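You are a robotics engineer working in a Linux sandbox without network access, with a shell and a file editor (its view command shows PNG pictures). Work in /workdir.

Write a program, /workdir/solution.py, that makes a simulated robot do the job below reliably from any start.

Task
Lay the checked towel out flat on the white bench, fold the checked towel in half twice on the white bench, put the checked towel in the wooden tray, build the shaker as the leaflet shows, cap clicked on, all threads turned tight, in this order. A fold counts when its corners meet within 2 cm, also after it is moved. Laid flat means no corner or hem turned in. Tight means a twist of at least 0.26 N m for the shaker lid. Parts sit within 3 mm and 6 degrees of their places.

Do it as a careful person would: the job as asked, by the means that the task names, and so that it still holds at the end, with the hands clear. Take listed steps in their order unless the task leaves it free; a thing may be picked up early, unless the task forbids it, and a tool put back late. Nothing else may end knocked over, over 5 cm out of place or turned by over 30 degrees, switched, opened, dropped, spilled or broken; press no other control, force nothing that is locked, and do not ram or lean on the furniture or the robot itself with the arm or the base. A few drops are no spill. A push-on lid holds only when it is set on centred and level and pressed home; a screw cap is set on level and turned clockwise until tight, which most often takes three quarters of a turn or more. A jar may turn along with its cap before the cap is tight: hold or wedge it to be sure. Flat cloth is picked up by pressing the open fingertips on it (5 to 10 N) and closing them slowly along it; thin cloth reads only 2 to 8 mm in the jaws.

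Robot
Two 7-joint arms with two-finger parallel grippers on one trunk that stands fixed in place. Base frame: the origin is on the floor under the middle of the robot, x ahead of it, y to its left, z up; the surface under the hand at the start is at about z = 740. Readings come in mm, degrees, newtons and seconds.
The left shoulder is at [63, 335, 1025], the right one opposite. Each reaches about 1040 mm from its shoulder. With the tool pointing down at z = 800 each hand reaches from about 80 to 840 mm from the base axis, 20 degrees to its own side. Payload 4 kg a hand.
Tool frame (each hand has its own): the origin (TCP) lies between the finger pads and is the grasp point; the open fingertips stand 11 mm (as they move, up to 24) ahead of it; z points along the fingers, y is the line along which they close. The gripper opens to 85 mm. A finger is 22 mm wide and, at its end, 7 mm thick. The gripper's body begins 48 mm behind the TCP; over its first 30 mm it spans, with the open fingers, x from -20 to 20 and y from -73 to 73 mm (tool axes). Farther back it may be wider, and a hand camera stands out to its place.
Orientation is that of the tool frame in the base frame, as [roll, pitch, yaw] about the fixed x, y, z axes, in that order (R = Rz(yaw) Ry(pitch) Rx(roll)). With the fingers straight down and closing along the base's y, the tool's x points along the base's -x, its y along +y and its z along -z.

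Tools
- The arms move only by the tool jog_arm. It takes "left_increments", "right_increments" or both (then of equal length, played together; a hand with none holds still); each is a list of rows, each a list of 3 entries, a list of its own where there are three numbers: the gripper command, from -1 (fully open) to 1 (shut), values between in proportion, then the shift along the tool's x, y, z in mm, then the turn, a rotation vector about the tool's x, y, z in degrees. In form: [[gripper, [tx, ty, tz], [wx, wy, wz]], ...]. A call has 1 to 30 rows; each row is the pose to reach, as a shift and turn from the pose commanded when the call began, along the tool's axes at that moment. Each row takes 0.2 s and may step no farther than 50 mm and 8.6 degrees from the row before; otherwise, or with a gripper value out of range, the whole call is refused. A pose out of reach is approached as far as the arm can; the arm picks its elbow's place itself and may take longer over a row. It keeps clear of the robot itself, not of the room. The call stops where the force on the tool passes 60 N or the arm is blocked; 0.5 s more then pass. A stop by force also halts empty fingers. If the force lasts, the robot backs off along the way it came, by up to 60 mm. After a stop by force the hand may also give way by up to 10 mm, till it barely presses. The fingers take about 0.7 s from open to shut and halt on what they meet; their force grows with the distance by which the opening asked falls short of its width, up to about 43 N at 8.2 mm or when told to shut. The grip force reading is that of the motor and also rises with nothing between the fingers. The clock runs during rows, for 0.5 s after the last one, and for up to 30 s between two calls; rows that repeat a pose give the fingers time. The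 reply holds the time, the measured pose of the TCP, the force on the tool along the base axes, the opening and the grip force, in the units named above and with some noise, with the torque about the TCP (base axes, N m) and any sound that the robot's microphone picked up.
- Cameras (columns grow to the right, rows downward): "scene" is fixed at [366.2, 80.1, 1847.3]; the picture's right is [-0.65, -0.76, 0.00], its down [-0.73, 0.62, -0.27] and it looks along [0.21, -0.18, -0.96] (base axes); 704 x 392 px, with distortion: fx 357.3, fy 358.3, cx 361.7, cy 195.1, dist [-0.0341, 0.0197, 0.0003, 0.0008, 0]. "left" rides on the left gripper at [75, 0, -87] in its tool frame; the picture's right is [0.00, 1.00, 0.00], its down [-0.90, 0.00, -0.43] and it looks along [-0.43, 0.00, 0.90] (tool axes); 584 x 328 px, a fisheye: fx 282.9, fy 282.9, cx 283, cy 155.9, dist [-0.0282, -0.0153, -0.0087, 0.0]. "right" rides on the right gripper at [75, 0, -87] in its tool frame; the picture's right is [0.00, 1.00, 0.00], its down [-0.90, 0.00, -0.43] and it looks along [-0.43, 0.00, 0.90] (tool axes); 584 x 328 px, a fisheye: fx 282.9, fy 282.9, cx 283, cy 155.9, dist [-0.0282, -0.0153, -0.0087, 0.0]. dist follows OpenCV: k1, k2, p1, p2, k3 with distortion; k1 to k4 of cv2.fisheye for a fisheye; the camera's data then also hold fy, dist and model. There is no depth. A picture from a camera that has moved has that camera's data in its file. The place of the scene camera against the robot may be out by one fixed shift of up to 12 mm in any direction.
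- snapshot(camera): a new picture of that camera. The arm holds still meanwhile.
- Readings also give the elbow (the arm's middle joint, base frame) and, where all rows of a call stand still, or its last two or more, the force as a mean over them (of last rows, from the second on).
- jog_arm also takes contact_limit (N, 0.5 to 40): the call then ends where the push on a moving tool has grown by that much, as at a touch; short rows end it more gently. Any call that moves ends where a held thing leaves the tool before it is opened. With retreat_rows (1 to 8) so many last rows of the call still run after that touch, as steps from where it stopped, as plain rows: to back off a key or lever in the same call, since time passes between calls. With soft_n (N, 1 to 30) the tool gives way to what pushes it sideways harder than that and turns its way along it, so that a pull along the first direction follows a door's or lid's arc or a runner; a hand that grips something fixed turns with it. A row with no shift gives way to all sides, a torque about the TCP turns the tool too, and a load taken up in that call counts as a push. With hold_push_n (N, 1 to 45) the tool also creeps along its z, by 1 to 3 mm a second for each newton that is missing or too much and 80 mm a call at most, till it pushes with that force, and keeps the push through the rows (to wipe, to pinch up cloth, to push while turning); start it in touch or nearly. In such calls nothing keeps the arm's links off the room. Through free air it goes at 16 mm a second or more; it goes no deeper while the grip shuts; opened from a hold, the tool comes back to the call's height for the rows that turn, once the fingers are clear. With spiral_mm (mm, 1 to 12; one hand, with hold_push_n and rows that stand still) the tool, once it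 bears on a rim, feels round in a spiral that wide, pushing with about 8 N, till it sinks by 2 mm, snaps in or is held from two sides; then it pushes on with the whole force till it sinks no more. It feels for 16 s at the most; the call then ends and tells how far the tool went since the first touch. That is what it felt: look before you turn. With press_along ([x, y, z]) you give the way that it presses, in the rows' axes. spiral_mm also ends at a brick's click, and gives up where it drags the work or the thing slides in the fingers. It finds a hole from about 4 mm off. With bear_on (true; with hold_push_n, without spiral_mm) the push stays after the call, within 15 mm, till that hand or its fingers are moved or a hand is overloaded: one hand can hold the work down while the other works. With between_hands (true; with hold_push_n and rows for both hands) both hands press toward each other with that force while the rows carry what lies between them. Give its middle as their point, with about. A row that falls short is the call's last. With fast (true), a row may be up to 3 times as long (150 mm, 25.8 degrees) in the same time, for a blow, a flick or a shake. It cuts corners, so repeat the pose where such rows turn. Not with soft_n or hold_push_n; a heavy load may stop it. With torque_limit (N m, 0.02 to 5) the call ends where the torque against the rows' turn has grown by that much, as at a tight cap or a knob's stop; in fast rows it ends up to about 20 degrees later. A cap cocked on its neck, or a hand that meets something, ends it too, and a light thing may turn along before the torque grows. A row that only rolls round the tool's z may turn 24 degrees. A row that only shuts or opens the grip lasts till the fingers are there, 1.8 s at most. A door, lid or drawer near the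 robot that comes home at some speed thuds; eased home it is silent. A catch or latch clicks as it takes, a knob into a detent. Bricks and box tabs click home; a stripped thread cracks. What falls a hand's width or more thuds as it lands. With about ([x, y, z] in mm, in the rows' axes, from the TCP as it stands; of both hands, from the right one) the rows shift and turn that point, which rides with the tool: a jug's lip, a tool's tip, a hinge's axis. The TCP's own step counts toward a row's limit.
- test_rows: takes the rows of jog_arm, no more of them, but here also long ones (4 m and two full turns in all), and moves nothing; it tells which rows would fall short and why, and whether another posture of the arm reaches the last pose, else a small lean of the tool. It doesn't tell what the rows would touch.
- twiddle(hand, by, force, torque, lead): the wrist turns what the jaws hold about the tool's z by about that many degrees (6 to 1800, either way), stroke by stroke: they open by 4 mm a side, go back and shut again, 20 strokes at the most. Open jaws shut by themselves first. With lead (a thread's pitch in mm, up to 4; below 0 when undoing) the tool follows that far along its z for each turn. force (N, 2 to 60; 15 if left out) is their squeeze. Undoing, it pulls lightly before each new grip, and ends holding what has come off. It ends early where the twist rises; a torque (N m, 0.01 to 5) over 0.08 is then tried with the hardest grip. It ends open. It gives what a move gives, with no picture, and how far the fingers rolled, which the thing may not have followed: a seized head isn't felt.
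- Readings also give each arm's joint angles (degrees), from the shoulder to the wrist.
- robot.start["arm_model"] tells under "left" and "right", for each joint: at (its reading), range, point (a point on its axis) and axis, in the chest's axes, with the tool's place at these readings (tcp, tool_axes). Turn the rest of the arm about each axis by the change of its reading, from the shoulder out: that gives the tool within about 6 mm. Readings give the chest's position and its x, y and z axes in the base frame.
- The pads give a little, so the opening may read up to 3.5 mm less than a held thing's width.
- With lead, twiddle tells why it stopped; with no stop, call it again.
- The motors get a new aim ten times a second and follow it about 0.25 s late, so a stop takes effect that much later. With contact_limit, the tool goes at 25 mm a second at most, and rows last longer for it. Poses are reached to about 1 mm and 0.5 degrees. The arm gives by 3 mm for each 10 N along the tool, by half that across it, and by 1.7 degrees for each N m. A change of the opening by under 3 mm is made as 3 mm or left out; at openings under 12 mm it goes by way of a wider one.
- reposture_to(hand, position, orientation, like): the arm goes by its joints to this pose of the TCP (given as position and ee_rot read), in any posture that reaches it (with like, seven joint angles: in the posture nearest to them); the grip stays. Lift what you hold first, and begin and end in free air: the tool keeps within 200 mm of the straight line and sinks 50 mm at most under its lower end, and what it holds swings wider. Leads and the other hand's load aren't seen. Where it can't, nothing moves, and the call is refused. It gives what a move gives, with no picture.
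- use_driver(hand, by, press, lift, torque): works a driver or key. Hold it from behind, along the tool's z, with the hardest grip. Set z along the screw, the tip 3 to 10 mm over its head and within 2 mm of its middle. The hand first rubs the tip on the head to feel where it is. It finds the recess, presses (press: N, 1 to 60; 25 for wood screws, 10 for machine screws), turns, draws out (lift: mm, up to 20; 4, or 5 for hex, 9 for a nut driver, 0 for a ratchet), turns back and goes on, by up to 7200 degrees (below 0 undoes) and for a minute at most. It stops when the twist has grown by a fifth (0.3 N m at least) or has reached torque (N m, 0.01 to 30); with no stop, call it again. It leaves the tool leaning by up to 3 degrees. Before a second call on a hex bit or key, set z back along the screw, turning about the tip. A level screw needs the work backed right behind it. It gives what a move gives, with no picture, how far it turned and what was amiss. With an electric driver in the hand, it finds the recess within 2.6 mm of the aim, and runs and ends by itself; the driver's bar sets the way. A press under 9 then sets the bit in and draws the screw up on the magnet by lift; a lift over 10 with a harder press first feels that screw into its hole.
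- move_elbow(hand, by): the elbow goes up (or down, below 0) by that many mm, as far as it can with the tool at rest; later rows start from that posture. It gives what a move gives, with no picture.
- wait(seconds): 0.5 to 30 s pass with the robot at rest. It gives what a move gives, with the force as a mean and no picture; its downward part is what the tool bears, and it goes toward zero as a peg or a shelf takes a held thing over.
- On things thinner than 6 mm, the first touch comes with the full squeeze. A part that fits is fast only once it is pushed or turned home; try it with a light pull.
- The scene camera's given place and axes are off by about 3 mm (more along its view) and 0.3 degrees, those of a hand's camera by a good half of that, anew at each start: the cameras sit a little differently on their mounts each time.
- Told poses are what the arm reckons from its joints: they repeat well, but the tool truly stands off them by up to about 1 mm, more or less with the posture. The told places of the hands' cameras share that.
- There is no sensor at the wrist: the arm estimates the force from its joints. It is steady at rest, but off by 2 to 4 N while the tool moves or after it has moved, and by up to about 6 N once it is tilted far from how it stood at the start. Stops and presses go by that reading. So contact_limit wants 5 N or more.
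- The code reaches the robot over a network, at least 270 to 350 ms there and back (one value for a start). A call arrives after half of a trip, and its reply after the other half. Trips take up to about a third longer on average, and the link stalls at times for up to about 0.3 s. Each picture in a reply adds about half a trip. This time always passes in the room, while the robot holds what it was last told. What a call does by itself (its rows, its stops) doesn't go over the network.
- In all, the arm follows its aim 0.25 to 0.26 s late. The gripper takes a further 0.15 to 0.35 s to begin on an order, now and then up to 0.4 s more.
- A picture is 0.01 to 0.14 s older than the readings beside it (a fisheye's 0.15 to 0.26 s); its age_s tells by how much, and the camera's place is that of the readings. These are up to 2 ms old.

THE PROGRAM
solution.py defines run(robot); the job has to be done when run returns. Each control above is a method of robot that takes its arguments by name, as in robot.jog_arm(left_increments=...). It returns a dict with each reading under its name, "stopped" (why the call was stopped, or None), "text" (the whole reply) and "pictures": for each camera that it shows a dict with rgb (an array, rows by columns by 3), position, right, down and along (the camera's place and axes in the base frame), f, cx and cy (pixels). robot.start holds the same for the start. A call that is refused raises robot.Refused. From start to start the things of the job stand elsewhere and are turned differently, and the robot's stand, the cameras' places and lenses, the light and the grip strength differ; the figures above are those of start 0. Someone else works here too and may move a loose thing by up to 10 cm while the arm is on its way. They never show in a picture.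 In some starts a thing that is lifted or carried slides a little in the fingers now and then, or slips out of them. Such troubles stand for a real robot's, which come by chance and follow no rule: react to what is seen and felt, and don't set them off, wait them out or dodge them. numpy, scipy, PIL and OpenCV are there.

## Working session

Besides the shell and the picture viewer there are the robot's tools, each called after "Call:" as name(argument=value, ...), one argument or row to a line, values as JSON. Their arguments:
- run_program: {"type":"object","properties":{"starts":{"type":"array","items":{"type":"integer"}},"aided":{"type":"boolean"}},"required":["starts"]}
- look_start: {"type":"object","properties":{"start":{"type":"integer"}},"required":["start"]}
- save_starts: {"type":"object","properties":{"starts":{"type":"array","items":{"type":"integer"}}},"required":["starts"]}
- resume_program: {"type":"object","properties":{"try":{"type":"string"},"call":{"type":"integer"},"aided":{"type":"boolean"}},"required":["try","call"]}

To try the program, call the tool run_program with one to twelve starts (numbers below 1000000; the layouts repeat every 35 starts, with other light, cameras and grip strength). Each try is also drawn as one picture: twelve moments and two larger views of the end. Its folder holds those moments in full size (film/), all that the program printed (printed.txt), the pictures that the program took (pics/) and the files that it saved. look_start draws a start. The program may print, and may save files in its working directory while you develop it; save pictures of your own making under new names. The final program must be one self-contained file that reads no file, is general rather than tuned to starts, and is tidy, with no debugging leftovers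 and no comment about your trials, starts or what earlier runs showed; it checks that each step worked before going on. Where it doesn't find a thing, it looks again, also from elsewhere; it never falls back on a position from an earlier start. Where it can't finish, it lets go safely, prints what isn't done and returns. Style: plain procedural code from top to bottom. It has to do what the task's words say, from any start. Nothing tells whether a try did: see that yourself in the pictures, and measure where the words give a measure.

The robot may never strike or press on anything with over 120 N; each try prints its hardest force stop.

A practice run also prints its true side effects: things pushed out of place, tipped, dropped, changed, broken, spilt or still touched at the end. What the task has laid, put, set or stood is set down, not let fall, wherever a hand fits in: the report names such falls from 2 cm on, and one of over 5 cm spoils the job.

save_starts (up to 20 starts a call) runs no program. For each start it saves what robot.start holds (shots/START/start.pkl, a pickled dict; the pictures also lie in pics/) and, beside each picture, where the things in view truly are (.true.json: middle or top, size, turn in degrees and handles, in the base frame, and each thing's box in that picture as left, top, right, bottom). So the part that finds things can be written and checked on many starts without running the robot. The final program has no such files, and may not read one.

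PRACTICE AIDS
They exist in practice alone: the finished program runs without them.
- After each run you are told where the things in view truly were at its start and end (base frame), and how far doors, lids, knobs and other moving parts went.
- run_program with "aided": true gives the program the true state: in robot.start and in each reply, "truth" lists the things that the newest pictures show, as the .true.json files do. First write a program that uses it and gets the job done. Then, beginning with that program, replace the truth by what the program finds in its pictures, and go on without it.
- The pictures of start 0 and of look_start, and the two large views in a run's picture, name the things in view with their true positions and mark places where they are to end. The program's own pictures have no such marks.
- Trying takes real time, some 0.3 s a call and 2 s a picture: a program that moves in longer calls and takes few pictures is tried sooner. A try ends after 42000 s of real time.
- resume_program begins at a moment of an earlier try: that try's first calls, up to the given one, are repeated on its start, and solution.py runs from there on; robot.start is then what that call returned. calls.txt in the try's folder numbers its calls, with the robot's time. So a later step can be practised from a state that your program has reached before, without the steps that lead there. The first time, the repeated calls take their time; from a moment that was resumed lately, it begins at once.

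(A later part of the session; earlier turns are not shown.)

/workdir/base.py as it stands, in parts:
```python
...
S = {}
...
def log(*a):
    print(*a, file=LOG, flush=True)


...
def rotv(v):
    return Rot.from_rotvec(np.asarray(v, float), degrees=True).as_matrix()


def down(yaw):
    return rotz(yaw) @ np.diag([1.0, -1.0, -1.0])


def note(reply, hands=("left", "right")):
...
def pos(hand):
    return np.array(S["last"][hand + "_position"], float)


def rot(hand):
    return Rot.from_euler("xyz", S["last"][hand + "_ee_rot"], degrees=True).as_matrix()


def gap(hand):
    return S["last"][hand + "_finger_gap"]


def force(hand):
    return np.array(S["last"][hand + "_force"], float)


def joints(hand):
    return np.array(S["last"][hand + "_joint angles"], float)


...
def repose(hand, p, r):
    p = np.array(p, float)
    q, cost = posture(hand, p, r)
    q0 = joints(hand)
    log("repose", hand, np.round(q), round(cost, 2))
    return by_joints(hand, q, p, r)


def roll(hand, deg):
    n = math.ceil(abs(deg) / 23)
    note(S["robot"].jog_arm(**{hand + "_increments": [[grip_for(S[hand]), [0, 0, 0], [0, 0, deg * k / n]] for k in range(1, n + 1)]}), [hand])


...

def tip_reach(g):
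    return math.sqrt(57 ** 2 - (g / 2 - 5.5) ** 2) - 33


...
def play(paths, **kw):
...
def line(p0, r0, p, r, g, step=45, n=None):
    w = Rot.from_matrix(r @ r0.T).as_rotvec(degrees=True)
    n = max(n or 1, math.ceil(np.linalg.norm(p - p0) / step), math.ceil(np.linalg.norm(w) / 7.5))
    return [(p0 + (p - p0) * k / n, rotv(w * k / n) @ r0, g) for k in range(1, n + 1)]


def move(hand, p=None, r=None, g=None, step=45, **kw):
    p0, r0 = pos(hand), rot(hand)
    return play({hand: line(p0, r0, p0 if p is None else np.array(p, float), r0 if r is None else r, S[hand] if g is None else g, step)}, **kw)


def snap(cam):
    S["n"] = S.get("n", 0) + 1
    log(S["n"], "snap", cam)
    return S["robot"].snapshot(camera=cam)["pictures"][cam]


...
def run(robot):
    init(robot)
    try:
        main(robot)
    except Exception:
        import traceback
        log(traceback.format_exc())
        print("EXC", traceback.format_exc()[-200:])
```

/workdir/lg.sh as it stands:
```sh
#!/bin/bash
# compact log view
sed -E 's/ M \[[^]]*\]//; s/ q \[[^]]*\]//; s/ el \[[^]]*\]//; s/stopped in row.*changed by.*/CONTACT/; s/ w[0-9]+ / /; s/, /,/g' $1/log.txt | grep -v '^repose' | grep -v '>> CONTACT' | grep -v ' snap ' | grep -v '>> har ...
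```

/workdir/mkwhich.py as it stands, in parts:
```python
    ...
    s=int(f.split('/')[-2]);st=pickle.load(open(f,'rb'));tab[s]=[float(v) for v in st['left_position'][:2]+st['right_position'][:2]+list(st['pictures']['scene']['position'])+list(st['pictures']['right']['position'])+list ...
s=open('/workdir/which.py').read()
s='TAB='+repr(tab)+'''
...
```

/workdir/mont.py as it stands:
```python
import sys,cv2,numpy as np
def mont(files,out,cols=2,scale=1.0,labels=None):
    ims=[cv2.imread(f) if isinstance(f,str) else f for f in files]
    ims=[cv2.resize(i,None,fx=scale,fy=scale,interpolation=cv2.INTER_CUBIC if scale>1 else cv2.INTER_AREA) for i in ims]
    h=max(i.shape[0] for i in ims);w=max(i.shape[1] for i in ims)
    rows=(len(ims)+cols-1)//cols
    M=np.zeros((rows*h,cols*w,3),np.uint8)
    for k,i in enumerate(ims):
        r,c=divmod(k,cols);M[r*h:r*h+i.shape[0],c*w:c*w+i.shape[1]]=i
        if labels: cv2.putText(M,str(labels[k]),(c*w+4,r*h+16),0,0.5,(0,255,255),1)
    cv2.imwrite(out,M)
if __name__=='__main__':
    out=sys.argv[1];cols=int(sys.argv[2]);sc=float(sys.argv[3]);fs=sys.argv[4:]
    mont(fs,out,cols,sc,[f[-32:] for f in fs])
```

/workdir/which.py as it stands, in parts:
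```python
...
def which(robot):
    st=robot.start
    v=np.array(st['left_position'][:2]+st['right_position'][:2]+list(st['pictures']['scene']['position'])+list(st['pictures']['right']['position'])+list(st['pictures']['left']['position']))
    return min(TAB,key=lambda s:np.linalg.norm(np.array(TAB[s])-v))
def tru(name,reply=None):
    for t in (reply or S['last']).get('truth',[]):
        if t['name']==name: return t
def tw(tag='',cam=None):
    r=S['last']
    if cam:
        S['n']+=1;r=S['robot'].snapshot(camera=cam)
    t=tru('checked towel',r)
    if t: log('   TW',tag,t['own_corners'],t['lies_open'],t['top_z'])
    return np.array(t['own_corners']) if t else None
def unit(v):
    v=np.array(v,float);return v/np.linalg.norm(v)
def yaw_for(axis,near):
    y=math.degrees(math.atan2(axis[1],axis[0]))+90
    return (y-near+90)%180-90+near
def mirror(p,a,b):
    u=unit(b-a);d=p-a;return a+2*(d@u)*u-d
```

View /tmp/m.png

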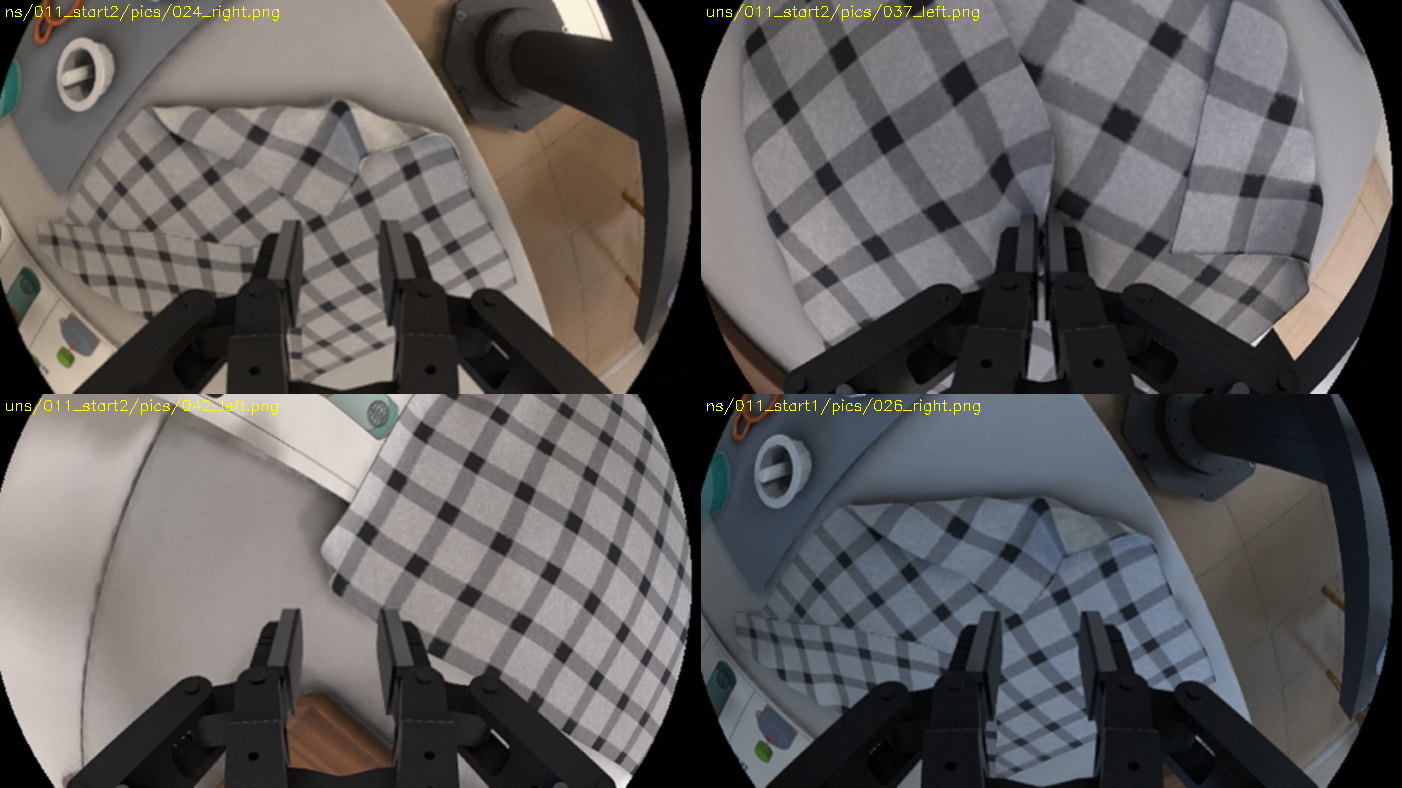

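```bash
cd /workdir
cat > cloth.py <<'E'
SHOULDER = {"left": np.array([63.0, 335.0, 1025.0]), "right": np.array([63.0, -335.0, 1025.0])}
UP = np.array([0.0, 0.0, 1.0])


def azimuth(hand, p):
    d = np.asarray(p)[:2] - SHOULDER[hand][:2]
    return math.degrees(math.atan2(d[1], d[0]))


def heading(deg):
    return np.array([math.cos(math.radians(deg)), math.sin(math.radians(deg)), 0.0])


def lean(hand, p, yaw, toward=None, least=0.0):
    a = azimuth(hand, p) if toward is None else toward
    for t in np.arange(least, 75, 0.5):
        r = rotv(heading(a - 90) * t) @ down(yaw)
        if np.linalg.norm(p - 309.5 * r[:, 2] - SHOULDER[hand]) < 705:
            break
    return r


def yaw_of(hand):
    r = rot(hand)
    a = np.cross(r[:, 2], -UP)
    r = rotv(a / max(np.linalg.norm(a), 1e-9) * math.degrees(math.acos(min(1, -r[2, 2])))) @ r
    return math.degrees(math.atan2(r[1, 0], r[0, 0]))


def tip(hand):
    return pos(hand) + 24 * rot(hand)[:, 2]


def go(hand, p, r, g=None):
    p = np.array(p, float)
    if Rot.from_matrix(r @ rot(hand).T).magnitude() > 0.5:
        repose(hand, p, r)
        if g is not None: S[hand] = g
    else:
        move(hand, p, r, g)


def tidy():
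    if joints("right")[1] < 0 or S["last"]["right_elbow"][1] < -450:
        note(S["robot"].move_elbow(hand="right", by=120), ["right"])
    repose("right", [480, -330, 1100], down(120 if joints("right")[6] > 0 else -100))
    repose("left", [430, 230, 1050], down(-120 if joints("left")[6] > 0 else 100))


def tip_pose(hand, t, yaw, g=0, tilt=0.0):
    r = lean(hand, t + 24 * UP, yaw) @ rotv([tilt, 0, 0])
    return t - tip_reach(g) * r[:, 2], r


def press(spots, g0, push=7):
    goal = {h: tip_pose(h, np.r_[c, 748.0], yaw, g0, tilt) for h, (c, yaw, tilt) in spots.items()}
    for h, (p, r) in goal.items():
        if np.linalg.norm((p - pos(h))[:2]) > 30 or Rot.from_matrix(r @ rot(h).T).magnitude() > 0.2:
            go(h, p + 50 * UP, r, g0)
    n = max(3, max(math.ceil(np.linalg.norm(p - pos(h)) / 18) for h, (p, r) in goal.items()))
    play({h: line(pos(h), rot(h), p, r, g0, n=n) + [(p, r, g0)] * 2 for h, (p, r) in goal.items()})
    return float(np.clip(push + np.mean([force(h)[2] for h in spots]), 4, 14))


def pinch(spots, g0, push=7, slide=None):
    f = press(spots, g0, push)
    paths = {}
    for h in spots:
        p, r = pos(h), rot(h)
        paths[h] = [(p, r, g0)] * 3
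        if slide is not None:
            paths[h] += line(p, r, p + slide, r, g0, step=8)
            p, r = p + slide, r @ rotv([-spots[h][2], 0, 0])
            paths[h] += [(p, r, g0)] * 2
        paths[h] += [(p + r[:, 2] * (tip_reach(g0) - tip_reach(g)), r, g) for g in np.linspace(g0, 13, int((g0 - 13) / 5) + 1)[1:]]
    play(paths, hold_push_n=f)
    play({h: [(pos(h), rot(h), 0)] * 4 for h in spots})
    log("   NIP", g0, [(h, gap(h), S["last"][h + "_finger_force"]) for h in spots])
    return all(gap(h) > 0.5 for h in spots)


def nip(hand, c, yaw, gs, push=7):
    for g0 in gs:
        if pinch({hand: (c, yaw, 0)}, g0, push):
            return
        play({hand: [(pos(hand), rot(hand), g0)] * 2})
    raise RuntimeError("no cloth")


def sweep(curves, n, yaws={}):
    paths = {}
    for h, curve in curves.items():
        t0, y0 = tip(h), yaw_of(h)
        turn = (yaws.get(h, y0) - y0 + 180) % 360 - 180
        fix = Rot.from_matrix(rot(h) @ tip_pose(h, t0, y0)[1].T).as_rotvec(degrees=True)
        paths[h] = []
        for s in np.arange(1, n + 1) / n:
            t = curve(s, t0)
            r = rotv(fix * max(0, 1 - 2 * s)) @ tip_pose(h, t, y0 + turn * s)[1]
            paths[h].append((t - 24 * r[:, 2], r, 0))
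    play(paths)
    if any(gap(h) < 0.4 for h in curves):
        tw("LOST", "scene")
        raise RuntimeError("lost")


def straight(to):
    return lambda s, t0: t0 + (np.array(to) - t0) * s


def arch(to, height):
    return lambda s, t0: t0 + (np.array(to) - t0) * (1 - math.cos(math.pi * s)) / 2 + UP * height * math.sin(math.pi * s)


def trail(to, power=1.35):
    return lambda s, t0: t0 + (np.array(to) - t0) * np.array([1 - (1 - s) ** power] * 2 + [s])


def let_go(hands, g=30, up=90):
    play({h: [(pos(h), rot(h), g)] * 3 + line(pos(h), rot(h), pos(h) + (UP - rot(h)[:, 2]) * up / 2, rot(h), g, n=5) for h in hands})


def wipe(strokes, push=4):
    goal = {h: tip_pose(h, np.r_[a, 750.0], yaw_of(h), 0) for h, (a, b) in strokes.items()}
    play({h: line(pos(h), rot(h), p + 30 * UP, r, 0, n=4) + line(p + 30 * UP, r, p, r, 0, n=3) + [(p, r, 0)] for h, (p, r) in goal.items()})
    play({h: [(pos(h), rot(h), 0)] * 2 + line(pos(h), rot(h), pos(h) + np.r_[b - a, 0], rot(h), 0, n=8) for h, (a, b) in strokes.items()}, hold_push_n=push)
    play({h: line(pos(h), rot(h), pos(h) + 80 * UP, rot(h), 0, n=3) for h in strokes})


def both_to(goals, g=None):
    n = max(len(line(pos(h), rot(h), p, r, 0)) for h, (p, r) in goals.items())
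    play({h: line(pos(h), rot(h), p, r, S[h] if g is None else g, n=n) for h, (p, r) in goals.items()})
E
python3 - <<'E'
s=open('/workdir/base.py').read()
a=s.index('def roll(');b=s.index('def tip_reach')
s=s[:a]+s[b:]
open('/workdir/base.py','w').write(s)
E
cat > t8.py <<'E'
def unfold(o,v):
    A,B,C,D=np.array(tru('checked towel')['own_corners'])[:,:2]
    Q=A+[168,-311]
    tidy()
    h=unit(A-B);n=np.array([-h[1],h[0]]);n*=np.sign(n@(Q-B))
    B1=mirror(B,A,Q);out=unit(B1-B)
    if v['pre']=='along':
        c=B+h*115+n*14;yaw=yaw_for(h,90)
    else:
        c=B+h*110+n*30;yaw=yaw_for(n,120)
    go('right',np.r_[c+[0,-60],1000],down(yaw),85);snap('right')
    nip('right',c,yaw,(42,46,50))
    sweep({'right':arch(np.r_[c+out*110,752],45)},12)
    let_go(['right'],30,130)
    B=tw('predrag','right')[1,:2]
    out=unit(B1-B)
    nip('right',B+out*15,yaw_for(out,120),(32,38,44))
    tw('B pinched','right')
    sweep({'right':arch(np.r_[B1+[25,25],760],70)},14,{'right':90})
    go('left',np.r_[A+[20,10],900],down(-90),42)
    A=tw('B out','left')[0,:2]
    nip('left',A+[29,-14],-90,(42,46,50))
    tw('A pinched','left')
    w=v.get('w',272)
    yl=o[1]-325+w/2;yr=yl-w
    sweep({'left':trail([o[0]+135,yl,1195],0.8),'right':trail([o[0]+135,yr,1195],0.8)},26,{'left':-90,'right':90})
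    tw('hang','scene')
    sweep({'left':trail([o[0]-322,yl,746]),'right':trail([o[0]-330,yr,746])},30)
    tw('laid','scene')
    let_go(['left','right'],35,130)
    T=tw('released','left');snap('right')
    both_to({'left':(np.r_[o+[-120,-130],1020],down(-90)),'right':(np.r_[o+[-120,-520],1020],down(90))},85)
    snap('left');T=tw('flat','right')
    if tru('checked towel',S['shot'])['lies_open']<0.88: raise RuntimeError('not flat')
    return T


def fold1(o,v,T):
    A,B,C,D=T[:,:2]
    u=unit(D+C-A-B);w=unit(D+A-B-C)
    if v['wipe']:
        both_to({'left':(np.r_[A+u*70-w*20,850],down(-90)),'right':(np.r_[B+u*70+w*20,850],down(90))},0)
        wipe({'left':(A+u*70-w*20,A+u*5-w*10),'right':(B+u*70+w*20,B+u*5+w*10)})
        snap('left');A,B,C,D=tw('wiped','right')[:,:2]
    e=v['inset']
    a=A-w*e;b=B+w*e
    both_to({'left':(np.r_[a+u*12,830],down(-90)),'right':(np.r_[b+u*12,830],down(90))},44)
    if v['f1']=='slide':
        ok=pinch({'left':(a+u*12,yaw_for(u,-90),4),'right':(b+u*12,yaw_for(u,90),-4)},44,slide=np.r_[u*32,0])
    else:
        ok=pinch({'left':(a+u*32,yaw_for(u,-90),0),'right':(b+u*32,yaw_for(u,90),0)},42)
    snap('left');tw('f1 pinched','right')
    if not ok: raise RuntimeError('f1 pinch')
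    sweep({h:straight([o[0]-325,tip(h)[1],1035]) for h in ('left','right')},14)
    snap('left');A,B,C,D=tw('f1 up','right')[:,:2]
    w=unit(D-C);u=np.array([w[1],-w[0]]);half=np.linalg.norm(tip('left')-tip('right'))/2
    m=(C+D)/2-u*15
    def over(to):
        return lambda s,t0: np.r_[t0[:2]+(to[:2]-t0[:2])*(1-(1-s)**1.3),to[2]+(t0[2]-to[2])*(1-s)**0.9]
    sweep({'left':over(np.r_[m+w*half-u*35,800]),'right':over(np.r_[m-w*half-u*35,800])},14)
    snap('left');tw('f1 hover','right')
    sweep({'left':straight(np.r_[m+w*half,752]),'right':straight(np.r_[m-w*half,752])},6)
    tw('f1 down','right')
    let_go(['left','right'],35,110)
    snap('left');A,B,C,D=tw('f1','right')[:,:2]
    if v['wipe']:
        wipe({'left':(D-u*75-w*e,D+u*5-w*e),'right':(C-u*75+w*e,C+u*5+w*e)},3)
        snap('left');tw('f1 wiped','right')
    both_to({'left':(np.r_[o+[-180,-100],1000],down(-90)),'right':(np.r_[o+[-180,-520],1000],down(90))},85)
    snap('left')
    return tw('f1 end','right')


def fold2(o,v,T):
    A,B,C,D=T[:,:2]
    w=unit(D-C);u=np.array([w[1],-w[0]]);m=(C+D)/2
    yaw=yaw_for(w,0)
    if v['f2']=='mid1':
        c=m-u*95
        nip('left',c,yaw,(70,80))
        tw('f2 pinched','left')
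        sweep({'left':straight(np.r_[c,915])},10)
        tw('f2 hang','right')
        sweep({'left':straight(np.r_[c-w*60,905])},5)
        sweep({'left':trail(np.r_[c+w*100,752])},14)
        let_go(['left'],35,130)
    if v['f2']=='edge1':
        c=D-u*90-w*16
        nip('left',c,yaw,(56,66))
        tw('f2 pinched','left')
        sweep({'left':arch(np.r_[C-u*90+w*18,756],115)},20)
        tw('f2 down','left')
        let_go(['left'],35,130)
    if v['f2']=='edge2':
        go('right',np.r_[D-u*185-w*16,900],down(yaw),56)
        ok=pinch({'left':(D-u*20-w*16,yaw,0),'right':(D-u*185-w*16,yaw,0)},56)
        tw('f2 pinched','left')
        sweep({'left':arch(np.r_[C-u*20+w*18,756],115),'right':arch(np.r_[C-u*185+w*18,756],115)},20)
        tw('f2 down','left')
        let_go(['left','right'],35,130)
        move('right',np.r_[o+[-180,-560],1000])
    snap('right')
    return tw('f2','left'),u,w


def stow(o,v,T,u,w):
    t=tru('linen tray',S['robot'].snapshot(camera='scene')) or tru('linen tray',S['robot'].start);S['n']+=1
    m=T[:,:2].mean(0)
    c=m-u*95+w*135
    nip('left',c,yaw_for(w,0),(64,74))
    tw('t pinched','left')
    sweep({'left':straight(np.r_[c+w*20,945])},10)
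    snap('right')
    d=heading(t['yaw']+180)[:2];e=np.array([d[1],-d[0]]);tc=np.array(t['top'][:2])+e*12
    sweep({'left':straight(np.r_[tc-d*85,940])},12,{'left':yaw_for(d,0)})
    sweep({'left':straight(np.r_[tc-d*80,895])},4)
    tw('t hang','scene')
    sweep({'left':trail(np.r_[tc+d*62,760])},14)
    let_go(['left'],30,200)
    log('   tray',t['top'],t['yaw'])
    tw('stowed','left')


def main(robot):
    v={48:dict(pre='along',wipe=0,inset=18,f1='slide',f2='mid1'),
       1:dict(pre='across',wipe=1,inset=18,f1='slide',f2='edge1'),
       2:dict(pre='along',wipe=1,inset=18,f1='on',f2='edge2'),
       9:dict(pre='across',wipe=0,inset=40,f1='slide',f2='edge1'),
       0:dict(pre='along',wipe=1,inset=40,f1='slide',f2='mid1'),
       27:dict(pre='across',wipe=0,inset=18,f1='slide',f2='edge2')}[which(robot)]
    o=np.array(tru('white bench')['top'][:2])
    T=unfold(o,v)
    T=fold1(o,v,T)
    stow(o,v,*fold2(o,v,T))
E
python3 - <<'E'
s=open('/workdir/which.py').read()
s=s.replace("r=S['robot'].snapshot(camera=cam)","r=S['shot']=S['robot'].snapshot(camera=cam)").replace("log('   TW',tag,t['own_corners']","log('   TW',tag,S['n'],[[int(a) for a in c] for c in t['own_corners']]")
open('/workdir/which.py','w').write(s)
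E
cat base.py which.py cloth.py t8.py > solution.py; python3 - <<'E'
import sys,os;os.chdir('/tmp');sys.path.insert(0,'/workdir')
import solution as s,numpy as np
# tilt sign check: outer (near, -x) finger must be higher
for h,yaw,t in(('left',-90,4),('right',90,-4)):
    p,r=s.tip_pose(h,np.array([400.,0,748]),yaw,44,t);y=r[:,1]*np.sign(-r[0,1]);print(h,y.round(2))
E
```

```text
left [-1.   -0.   -0.07]
right [-1.    0.   -0.07]
```

```bash
cd /workdir; sed -i "s/yaw_for(u,-90),4)/yaw_for(u,-90),-4)/; s/yaw_for(u,90),-4)/yaw_for(u,90),4)/" t8.py; cat base.py which.py cloth.py t8.py > solution.py; grep -n "yaw_for(u,-90),-4" t8.py | cut -c1-60
```

```text
49:        ok=pinch({'left':(a+u*12,yaw_for(u,-90),-4),'righ
```

Call:
run_program(
  starts=[48,1,2,9,0,27],
  aided=true,
)

```text
start 48: the program ran to its end; ended at 101 s after 35 calls; force stops 0; side effects: none; picture: runs/012_start48/film.png
truly, at the start (base frame, mm): checked towel middle [504.0, -120.0, 743.0], its own corners [[297.0, 43.0, 744.0], [536.0, -129.0, 743.0], [673.0, -298.0, 741.0], [438.0, -103.0, 742.0]], 57% lying open; white bench top [630.0, 210.0, 740.0], turned -90.0 degrees; linen tray top [523.0, 216.0, 746.0], turned -93.0 degrees; shaker bottle middle [707.0, -437.0, 769.0], turned 82.0 degrees; wire mixing ball middle [370.0, -318.0, 768.0], turned -90.0 degrees; strainer middle [631.0, -365.0, 759.0], turned 91.0 degrees; carry ring middle [458.0, -402.0, 752.0], turned -90.0 degrees; shaker lid middle [362.0, -402.0, 767.0], turned -90.0 degrees; spout cap middle [296.0, -473.0, 750.0], turned -153.0 degrees; wooden tray middle [523.0, 216.0, 752.0], turned -93.0 degrees; grey draining board middle [460.0, -360.0, 746.0], turned -90.0 degrees
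truly, at the end (base frame, mm): checked towel middle [450.0, -104.0, 746.0], its own corners [[287.0, 29.0, 743.0], [325.0, -262.0, 762.0], [703.0, -171.0, 741.0], [600.0, -5.0, 752.0]], 72% lying open; white bench top [630.0, 210.0, 740.0], turned -90.0 degrees; linen tray top [523.0, 216.0, 746.0], turned -93.0 degrees; shaker bottle middle [707.0, -437.0, 769.0], turned 82.0 degrees; wire mixing ball middle [370.0, -318.0, 768.0], turned -90.0 degrees; strainer middle [631.0, -365.0, 759.0], turned 91.0 degrees; carry ring middle [458.0, -402.0, 752.0], turned -90.0 degrees; shaker lid middle [362.0, -402.0, 767.0], turned -90.0 degrees; spout cap middle [296.0, -473.0, 750.0], turned -153.0 degrees; grey draining board middle [460.0, -360.0, 746.0], turned -90.0 degrees; wooden tray middle [523.0, 216.0, 752.0], turned -93.0 degrees; shaker leaflet middle [826.0, -210.0, 873.0], turned -96.0 degrees
EXC 
    if tru('checked towel',S['shot'])['lies_open']<0.88: raise RuntimeError('not flat')
                                                         ^^^^^^^^^^^^^^^^^^^^^^^^^^^^^^
RuntimeError: not flat

start 1: the program ran to its end; ended at 65 s after 26 calls; force stops 0; side effects: checked towel is still touched; picture: runs/012_start1/film.png
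truly, at the start (base frame, mm): checked towel middle [604.0, -120.0, 743.0], its own corners [[397.0, 43.0, 744.0], [636.0, -129.0, 743.0], [773.0, -298.0, 741.0], [538.0, -103.0, 742.0]], 57% lying open; white bench top [730.0, 210.0, 740.0], turned -90.0 degrees; linen tray top [607.0, 223.0, 746.0], turned -98.0 degrees; shaker bottle middle [650.0, -398.0, 823.0], turned -90.0 degrees; wire mixing ball middle [470.0, -318.0, 768.0], turned -90.0 degrees; strainer middle [560.0, -318.0, 767.0], turned -90.0 degrees; carry ring middle [558.0, -402.0, 752.0], turned -90.0 degrees; shaker lid middle [446.0, -442.0, 765.0], turned -126.0 degrees; spout cap middle [748.0, -433.0, 750.0], turned 161.0 degrees; grey draining board middle [560.0, -360.0, 746.0], turned -90.0 degrees
truly, at the end (base frame, mm): checked towel middle [837.0, -262.0, 927.0], its own corners [[816.0, -123.0, 946.0], [868.0, -261.0, 1190.0], [865.0, -349.0, 767.0], [776.0, -282.0, 741.0]], 14% lying open; white bench top [730.0, 210.0, 740.0], turned -90.0 degrees; linen tray top [607.0, 223.0, 746.0], turned -98.0 degrees; shaker bottle middle [650.0, -398.0, 823.0], turned -90.0 degrees; wire mixing ball middle [470.0, -318.0, 768.0], turned -90.0 degrees; strainer middle [560.0, -318.0, 767.0], turned -90.0 degrees; carry ring middle [558.0, -402.0, 752.0], turned -90.0 degrees; shaker lid middle [446.0, -442.0, 765.0], turned -126.0 degrees; spout cap middle [748.0, -433.0, 750.0], turned 161.0 degrees; shaker leaflet middle [938.0, -220.0, 873.0], turned -84.0 degrees
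EXC ~~~^^^^^^^^^^^^^^^^^^^^^^^^^^^^^^^^^^^^^^^^^^^^^^^^^^^^^^^^^^^^^^^^^^^^^^^^^^^^^^^^^^^^^^^^^^^^^^^^^^^^^^^^^
  File "solution.py", line 290, in sweep
    raise RuntimeError("lost")
RuntimeError: lost

start 2: the program ran to its end; ended at 111 s after 45 calls; force stops 0; side effects: checked towel is still touched; picture: runs/012_start2/film.png
truly, at the start (base frame, mm): checked towel middle [604.0, -220.0, 743.0], its own corners [[397.0, -57.0, 744.0], [636.0, -229.0, 743.0], [773.0, -398.0, 741.0], [538.0, -203.0, 742.0]], 57% lying open; white bench top [730.0, 110.0, 740.0], turned -90.0 degrees; linen tray top [698.0, 138.0, 746.0], turned -99.0 degrees; shaker bottle middle [668.0, -516.0, 823.0], turned -124.0 degrees; wire mixing ball middle [470.0, -418.0, 768.0], turned -90.0 degrees; strainer middle [560.0, -418.0, 767.0], turned -90.0 degrees; carry ring middle [558.0, -502.0, 752.0], turned -90.0 degrees; shaker lid middle [427.0, -483.0, 767.0], turned -173.0 degrees; spout cap middle [472.0, -562.0, 750.0], turned -161.0 degrees; wooden tray middle [698.0, 138.0, 752.0], turned -99.0 degrees; grey draining board middle [560.0, -460.0, 746.0], turned -90.0 degrees
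truly, at the end (base frame, mm): checked towel middle [550.0, -218.0, 739.0], its own corners [[362.0, -52.0, 717.0], [339.0, -354.0, 711.0], [774.0, -372.0, 741.0], [766.0, -59.0, 746.0]], 94% lying open; white bench top [730.0, 110.0, 740.0], turned -90.0 degrees; linen tray top [698.0, 138.0, 746.0], turned -99.0 degrees; shaker bottle middle [668.0, -516.0, 823.0], turned -124.0 degrees; wire mixing ball middle [470.0, -418.0, 768.0], turned -90.0 degrees; strainer middle [560.0, -418.0, 767.0], turned -90.0 degrees; carry ring middle [558.0, -502.0, 752.0], turned -90.0 degrees; shaker lid middle [427.0, -483.0, 767.0], turned -173.0 degrees; spout cap middle [472.0, -562.0, 750.0], turned -161.0 degrees; grey draining board middle [560.0, -460.0, 746.0], turned -90.0 degrees; wooden tray middle [698.0, 138.0, 752.0], turned -99.0 degrees
EXC n.py", line 451, in main
    T=fold1(o,v,T)
  File "solution.py", line 371, in fold1
    if not ok: raise RuntimeError('f1 pinch')
               ^^^^^^^^^^^^^^^^^^^^^^^^^^^^^^
RuntimeError: f1 pinch

start 9: the program ran to its end; ended at 88 s after 35 calls; force stops 0; side effects: none; picture: runs/012_start9/film.png
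truly, at the start (base frame, mm): checked towel middle [504.0, -220.0, 743.0], its own corners [[297.0, -57.0, 744.0], [536.0, -229.0, 743.0], [673.0, -398.0, 741.0], [438.0, -203.0, 742.0]], 57% lying open; white bench top [630.0, 110.0, 740.0], turned -90.0 degrees; linen tray top [483.0, 143.0, 746.0], turned -94.0 degrees; shaker bottle middle [601.0, -507.0, 823.0], turned 33.0 degrees; wire mixing ball middle [379.0, -415.0, 768.0], turned -90.0 degrees; strainer middle [469.0, -415.0, 767.0], turned -90.0 degrees; carry ring middle [468.0, -499.0, 752.0], turned -90.0 degrees; shaker lid middle [371.0, -499.0, 767.0], turned -90.0 degrees; spout cap middle [554.0, -415.0, 758.0], turned -90.0 degrees; wooden tray middle [483.0, 143.0, 752.0], turned -94.0 degrees; grey draining board middle [469.0, -457.0, 746.0], turned -90.0 degrees; shaker leaflet middle [805.0, -263.0, 873.0], turned -89.0 degrees
truly, at the end (base frame, mm): checked towel middle [428.0, -184.0, 745.0], its own corners [[293.0, -149.0, 748.0], [286.0, -349.0, 753.0], [658.0, -287.0, 741.0], [592.0, -94.0, 741.0]], 70% lying open; white bench top [630.0, 110.0, 740.0], turned -90.0 degrees; linen tray top [483.0, 143.0, 746.0], turned -94.0 degrees; shaker bottle middle [601.0, -507.0, 823.0], turned 33.0 degrees; wire mixing ball middle [379.0, -415.0, 768.0], turned -90.0 degrees; strainer middle [469.0, -415.0, 767.0], turned -90.0 degrees; carry ring middle [468.0, -499.0, 752.0], turned -90.0 degrees; shaker lid middle [371.0, -499.0, 767.0], turned -90.0 degrees; spout cap middle [554.0, -415.0, 758.0], turned -90.0 degrees; grey draining board middle [469.0, -457.0, 746.0], turned -90.0 degrees; wooden tray middle [483.0, 143.0, 752.0], turned -94.0 degrees; shaker leaflet middle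 [805.0, -263.0, 873.0], turned -89.0 degrees
EXC 
    if tru('checked towel',S['shot'])['lies_open']<0.88: raise RuntimeError('not flat')
                                                         ^^^^^^^^^^^^^^^^^^^^^^^^^^^^^^
RuntimeError: not flat

start 0: the program ran to its end; ended at 101 s after 38 calls; force stops 0; side effects: none; picture: runs/012_start0/film.png
truly, at the start (base frame, mm): checked towel middle [554.0, -120.0, 743.0], its own corners [[347.0, 43.0, 744.0], [586.0, -129.0, 743.0], [723.0, -298.0, 741.0], [488.0, -103.0, 742.0]], 57% lying open; white bench top [680.0, 210.0, 740.0], turned -90.0 degrees; linen tray top [576.0, 215.0, 746.0], turned -75.0 degrees; shaker bottle middle [656.0, -438.0, 823.0], turned -16.0 degrees; wire mixing ball middle [441.0, -326.0, 768.0], turned -88.0 degrees; strainer middle [531.0, -323.0, 767.0], turned -88.0 degrees; carry ring middle [533.0, -407.0, 752.0], turned -88.0 degrees; shaker lid middle [409.0, -460.0, 764.0], turned -154.0 degrees; spout cap middle [663.0, -356.0, 758.0], turned 114.0 degrees; grey draining board middle [533.0, -365.0, 746.0], turned -88.0 degrees; wooden tray middle [576.0, 215.0, 752.0], turned -75.0 degrees
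truly, at the end (base frame, mm): checked towel middle [490.0, -93.0, 746.0], its own corners [[367.0, 33.0, 741.0], [364.0, -266.0, 753.0], [727.0, -150.0, 741.0], [654.0, 47.0, 741.0]], 67% lying open; white bench top [680.0, 210.0, 740.0], turned -90.0 degrees; linen tray top [576.0, 215.0, 746.0], turned -75.0 degrees; shaker bottle middle [656.0, -438.0, 823.0], turned -16.0 degrees; wire mixing ball middle [441.0, -326.0, 768.0], turned -88.0 degrees; strainer middle [531.0, -323.0, 767.0], turned -88.0 degrees; carry ring middle [533.0, -407.0, 752.0], turned -88.0 degrees; shaker lid middle [409.0, -460.0, 764.0], turned -154.0 degrees; spout cap middle [663.0, -356.0, 758.0], turned 114.0 degrees; grey draining board middle [533.0, -365.0, 746.0], turned -88.0 degrees; wooden tray middle [576.0, 215.0, 752.0], turned -75.0 degrees; shaker leaflet middle [896.0, -166.0, 873.0], turned -96.0 degrees
EXC 
    if tru('checked towel',S['shot'])['lies_open']<0.88: raise RuntimeError('not flat')
                                                         ^^^^^^^^^^^^^^^^^^^^^^^^^^^^^^
RuntimeError: not flat

start 27: the program ran to its end; ended at 82 s after 34 calls; force stops 0; side effects: none; picture: runs/012_start27/film.png
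truly, at the start (base frame, mm): checked towel middle [604.0, -70.0, 743.0], its own corners [[397.0, 93.0, 744.0], [636.0, -79.0, 743.0], [773.0, -248.0, 741.0], [538.0, -53.0, 742.0]], 57% lying open; white bench top [730.0, 260.0, 740.0], turned -90.0 degrees; linen tray top [641.0, 288.0, 746.0], turned -82.0 degrees; shaker bottle middle [646.0, -349.0, 823.0], turned -88.0 degrees; wire mixing ball middle [464.0, -275.0, 768.0], turned -88.0 degrees; strainer middle [554.0, -272.0, 767.0], turned -88.0 degrees; carry ring middle [555.0, -356.0, 752.0], turned -88.0 degrees; shaker lid middle [404.0, -348.0, 764.0], turned 65.0 degrees; spout cap middle [828.0, -358.0, 750.0], turned -16.0 degrees; grey draining board middle [555.0, -314.0, 746.0], turned -88.0 degrees; wooden tray middle [641.0, 288.0, 752.0], turned -82.0 degrees
truly, at the end (base frame, mm): checked towel middle [529.0, -36.0, 746.0], its own corners [[413.0, 79.0, 741.0], [408.0, -216.0, 758.0], [759.0, -84.0, 741.0], [646.0, 67.0, 741.0]], 66% lying open; white bench top [730.0, 260.0, 740.0], turned -90.0 degrees; linen tray top [641.0, 288.0, 746.0], turned -82.0 degrees; shaker bottle middle [646.0, -349.0, 823.0], turned -88.0 degrees; wire mixing ball middle [464.0, -275.0, 768.0], turned -88.0 degrees; strainer middle [554.0, -272.0, 767.0], turned -88.0 degrees; carry ring middle [555.0, -356.0, 752.0], turned -88.0 degrees; shaker lid middle [404.0, -348.0, 764.0], turned 65.0 degrees; spout cap middle [828.0, -358.0, 750.0], turned -16.0 degrees; grey draining board middle [555.0, -314.0, 746.0], turned -88.0 degrees; wooden tray middle [641.0, 288.0, 752.0], turned -82.0 degrees; shaker leaflet middle [946.0, -87.0, 873.0], turned -92.0 degrees
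EXC 
    if tru('checked towel',S['shot'])['lies_open']<0.88: raise RuntimeError('not flat')
                                                         ^^^^^^^^^^^^^^^^^^^^^^^^^^^^^^
RuntimeError: not flat
```

```bash
cd /workdir; sed -i 's/print("EXC", traceback.format_exc()\[-200:\])/print("EXC", traceback.format_exc().split("\\n")[-2][:80])/' base.py; for s in 48 1 2 9 0 27; do echo == $s; ./lg.sh runs/012_start$s 150 | grep -E "TW|NIP|>>|stopped" | grep -v "TW released\|out of reach,approached as far as the arm can: row 1$"; done; python3 mont.py /tmp/m.png 3 0.8 $(for s in 48 9 0 27 2; do ls runs/012_start$s/pics/*_scene.png | sed -n 2p; done) $(ls runs/012_start0/pics/*_right.png | tail -1) $(ls runs/012_start{48,9,27}/pics/*_right.png | awk -F/ '{a[$2]=$0} END{for(k in a)print a[k]}')
```

```text
== 48
   NIP 42 [('right',2.4,11.0)]
   TW predrag 12 [[344,36,742],[388,-90,742],[652,-294,741],[411,-101,742]] 0.59 772.0
   NIP 32 [('right',2.4,11.4)]
   TW B pinched 17 [[351,50,742],[385,-104,742],[650,-294,741],[414,-94,742]] 0.59 771.0
   TW B out 20 [[350,52,743],[335,-230,757],[650,-294,741],[414,-94,742]] 0.65 770.0
   NIP 42 [('left',3.2,9.8)]
   TW A pinched 25 [[366,51,743],[335,-230,757],[649,-293,741],[413,-96,742]] 0.63 770.0
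   TW hang 27 [[756,36,1176],[765,-253,1196],[755,-175,785],[837,47,880]] 0.14 1206.0
   TW laid 29 [[294,31,746],[305,-256,743],[703,-171,741],[600,-5,752]] 0.73 779.0
   TW flat 35 [[287,29,743],[325,-262,762],[703,-171,741],[600,-5,752]] 0.72 779.0
== 1
   NIP 42 [('right',2.4,40.0)]
   TW predrag 11 [[370,35,741],[508,-89,743],[758,-293,741],[519,-103,742]] 0.62 771.0
   NIP 32 [('right',3.5,5.6)]
   TW B pinched 16 [[373,32,741],[508,-107,742],[756,-288,741],[514,-109,743]] 0.58 766.0
   TW B out 19 [[367,36,739],[434,-237,754],[756,-288,741],[513,-110,745]] 0.69 768.0
   NIP 42 [('left',1.0,40.4)]
   TW A pinched 24 [[382,32,741],[434,-237,755],[756,-288,741],[513,-108,744]] 0.68 769.0
25 t 64.3 l [846.9,28.1,1203.0] [-125.8,-17.3,-99.2] F [-2.7,-1.2,-2.3] gap 0.0 32.2 stopped in row 26 (left hand): the held thing left the tool; the 
25 t 64.3 r [848.9,-251.8,1209.6] [133.1,-4.1,92.0] F [-2.4,-1.2,0.1] gap 1.8 39.3 stopped in row 26 (left hand): the held thing left the tool; the co
   TW LOST 26 [[890,-168,935],[868,-261,1190],[868,-349,772],[775,-281,741]] 0.13 1198.0
== 2
   NIP 42 [('right',2.5,13.4)]
   TW predrag 11 [[372,-69,741],[494,-193,742],[762,-391,741],[516,-204,742]] 0.63 772.0
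   NIP 32 [('right',2.1,32.7)]
   TW B pinched 16 [[380,-56,741],[491,-207,741],[761,-391,741],[518,-199,742]] 0.63 770.0
   TW B out 19 [[380,-55,741],[435,-329,756],[761,-391,741],[518,-199,742]] 0.72 768.0
   NIP 42 [('left',2.1,32.7)]
   TW A pinched 23 [[411,-46,741],[435,-329,756],[761,-391,741],[518,-200,742]] 0.71 768.0
   TW hang 25 [[876,-63,1178],[865,-354,1197],[863,-386,776],[877,-80,784]] 0.1 1206.0
   TW laid 27 [[410,-59,741],[401,-352,744],[821,-396,741],[824,-83,746]] 0.96 757.0
   TW flat 33 [[381,-67,741],[383,-362,753],[821,-396,741],[824,-83,746]] 0.99 755.0
   TW wiped 39 [[372,-65,689],[354,-363,714],[790,-369,741],[780,-58,746]] 0.96 747.0
   NIP 42 [('left',9.1,31.0),('right',0.0,27.1)]
   TW f1 pinched 45 [[362,-52,717],[339,-354,711],[774,-372,741],[766,-59,746]] 0.94 752.0
== 9
   NIP 42 [('right',3.1,14.2)]
   TW predrag 12 [[255,-171,623],[426,-225,743],[639,-343,741],[351,-249,756]] 0.5 766.0
   NIP 32 [('right',2.0,41.8)]
   TW B pinched 17 [[253,-166,626],[419,-238,743],[640,-341,741],[359,-243,748]] 0.52 762.0
   TW B out 20 [[257,-164,625],[335,-331,758],[641,-341,741],[356,-243,748]] 0.56 774.0
   NIP 42 [('left',2.3,6.6)]
   TW A pinched 25 [[259,-134,630],[335,-330,758],[621,-321,741],[328,-245,757]] 0.5 774.0
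   TW hang 27 [[761,-97,1071],[765,-352,1196],[762,-281,838],[726,-99,867]] 0.13 1209.0
   TW laid 29 [[328,-141,744],[298,-357,748],[658,-287,741],[592,-94,741]] 0.68 786.0
   TW flat 35 [[293,-149,748],[286,-349,753],[658,-287,741],[592,-94,741]] 0.7 781.0
== 0
   NIP 42 [('right',2.7,7.1)]
   TW predrag 11 [[389,32,743],[447,-96,742],[713,-287,741],[463,-106,742]] 0.6 771.0
   NIP 32 [('right',2.1,42.6)]
   TW B pinched 16 [[394,41,743],[442,-110,742],[713,-287,741],[465,-102,742]] 0.58 767.0
   TW B out 19 [[394,42,744],[384,-229,757],[712,-287,741],[465,-102,742]] 0.65 770.0
   NIP 42 [('left',0.0,34.5)]
   NIP 46 [('left',2.3,42.9)]
   TW A pinched 28 [[409,44,742],[384,-229,757],[711,-280,741],[459,-105,745]] 0.63 770.0
   TW hang 30 [[792,25,1106],[813,-253,1197],[818,-149,794],[905,50,891]] 0.12 1208.0
   TW laid 32 [[352,30,741],[351,-255,745],[727,-150,741],[654,47,741]] 0.68 770.0
   TW flat 38 [[367,33,741],[364,-266,753],[727,-150,741],[654,47,741]] 0.67 770.0
== 27
   NIP 42 [('right',2.9,28.0)]
   TW predrag 11 [[468,70,743],[525,-39,744],[767,-244,741],[524,-60,742]] 0.57 773.0
   NIP 32 [('right',1.9,28.2)]
   TW B pinched 16 [[468,71,743],[520,-52,741],[767,-243,741],[525,-64,741]] 0.56 772.0
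   TW B out 19 [[468,69,743],[434,-180,755],[767,-243,741],[521,-65,742]] 0.65 768.0
   NIP 42 [('left',3.8,2.8)]
   TW A pinched 24 [[394,93,741],[434,-180,755],[768,-238,741],[517,-68,743]] 0.68 768.0
   TW hang 26 [[844,67,1078],[866,-204,1193],[880,-76,815],[836,74,904]] 0.14 1205.0
   TW laid 28 [[414,82,741],[402,-205,746],[759,-84,741],[646,67,741]] 0.65 770.0
   TW flat 34 [[413,79,741],[408,-216,758],[759,-84,741],[646,67,741]] 0.66 772.0
```

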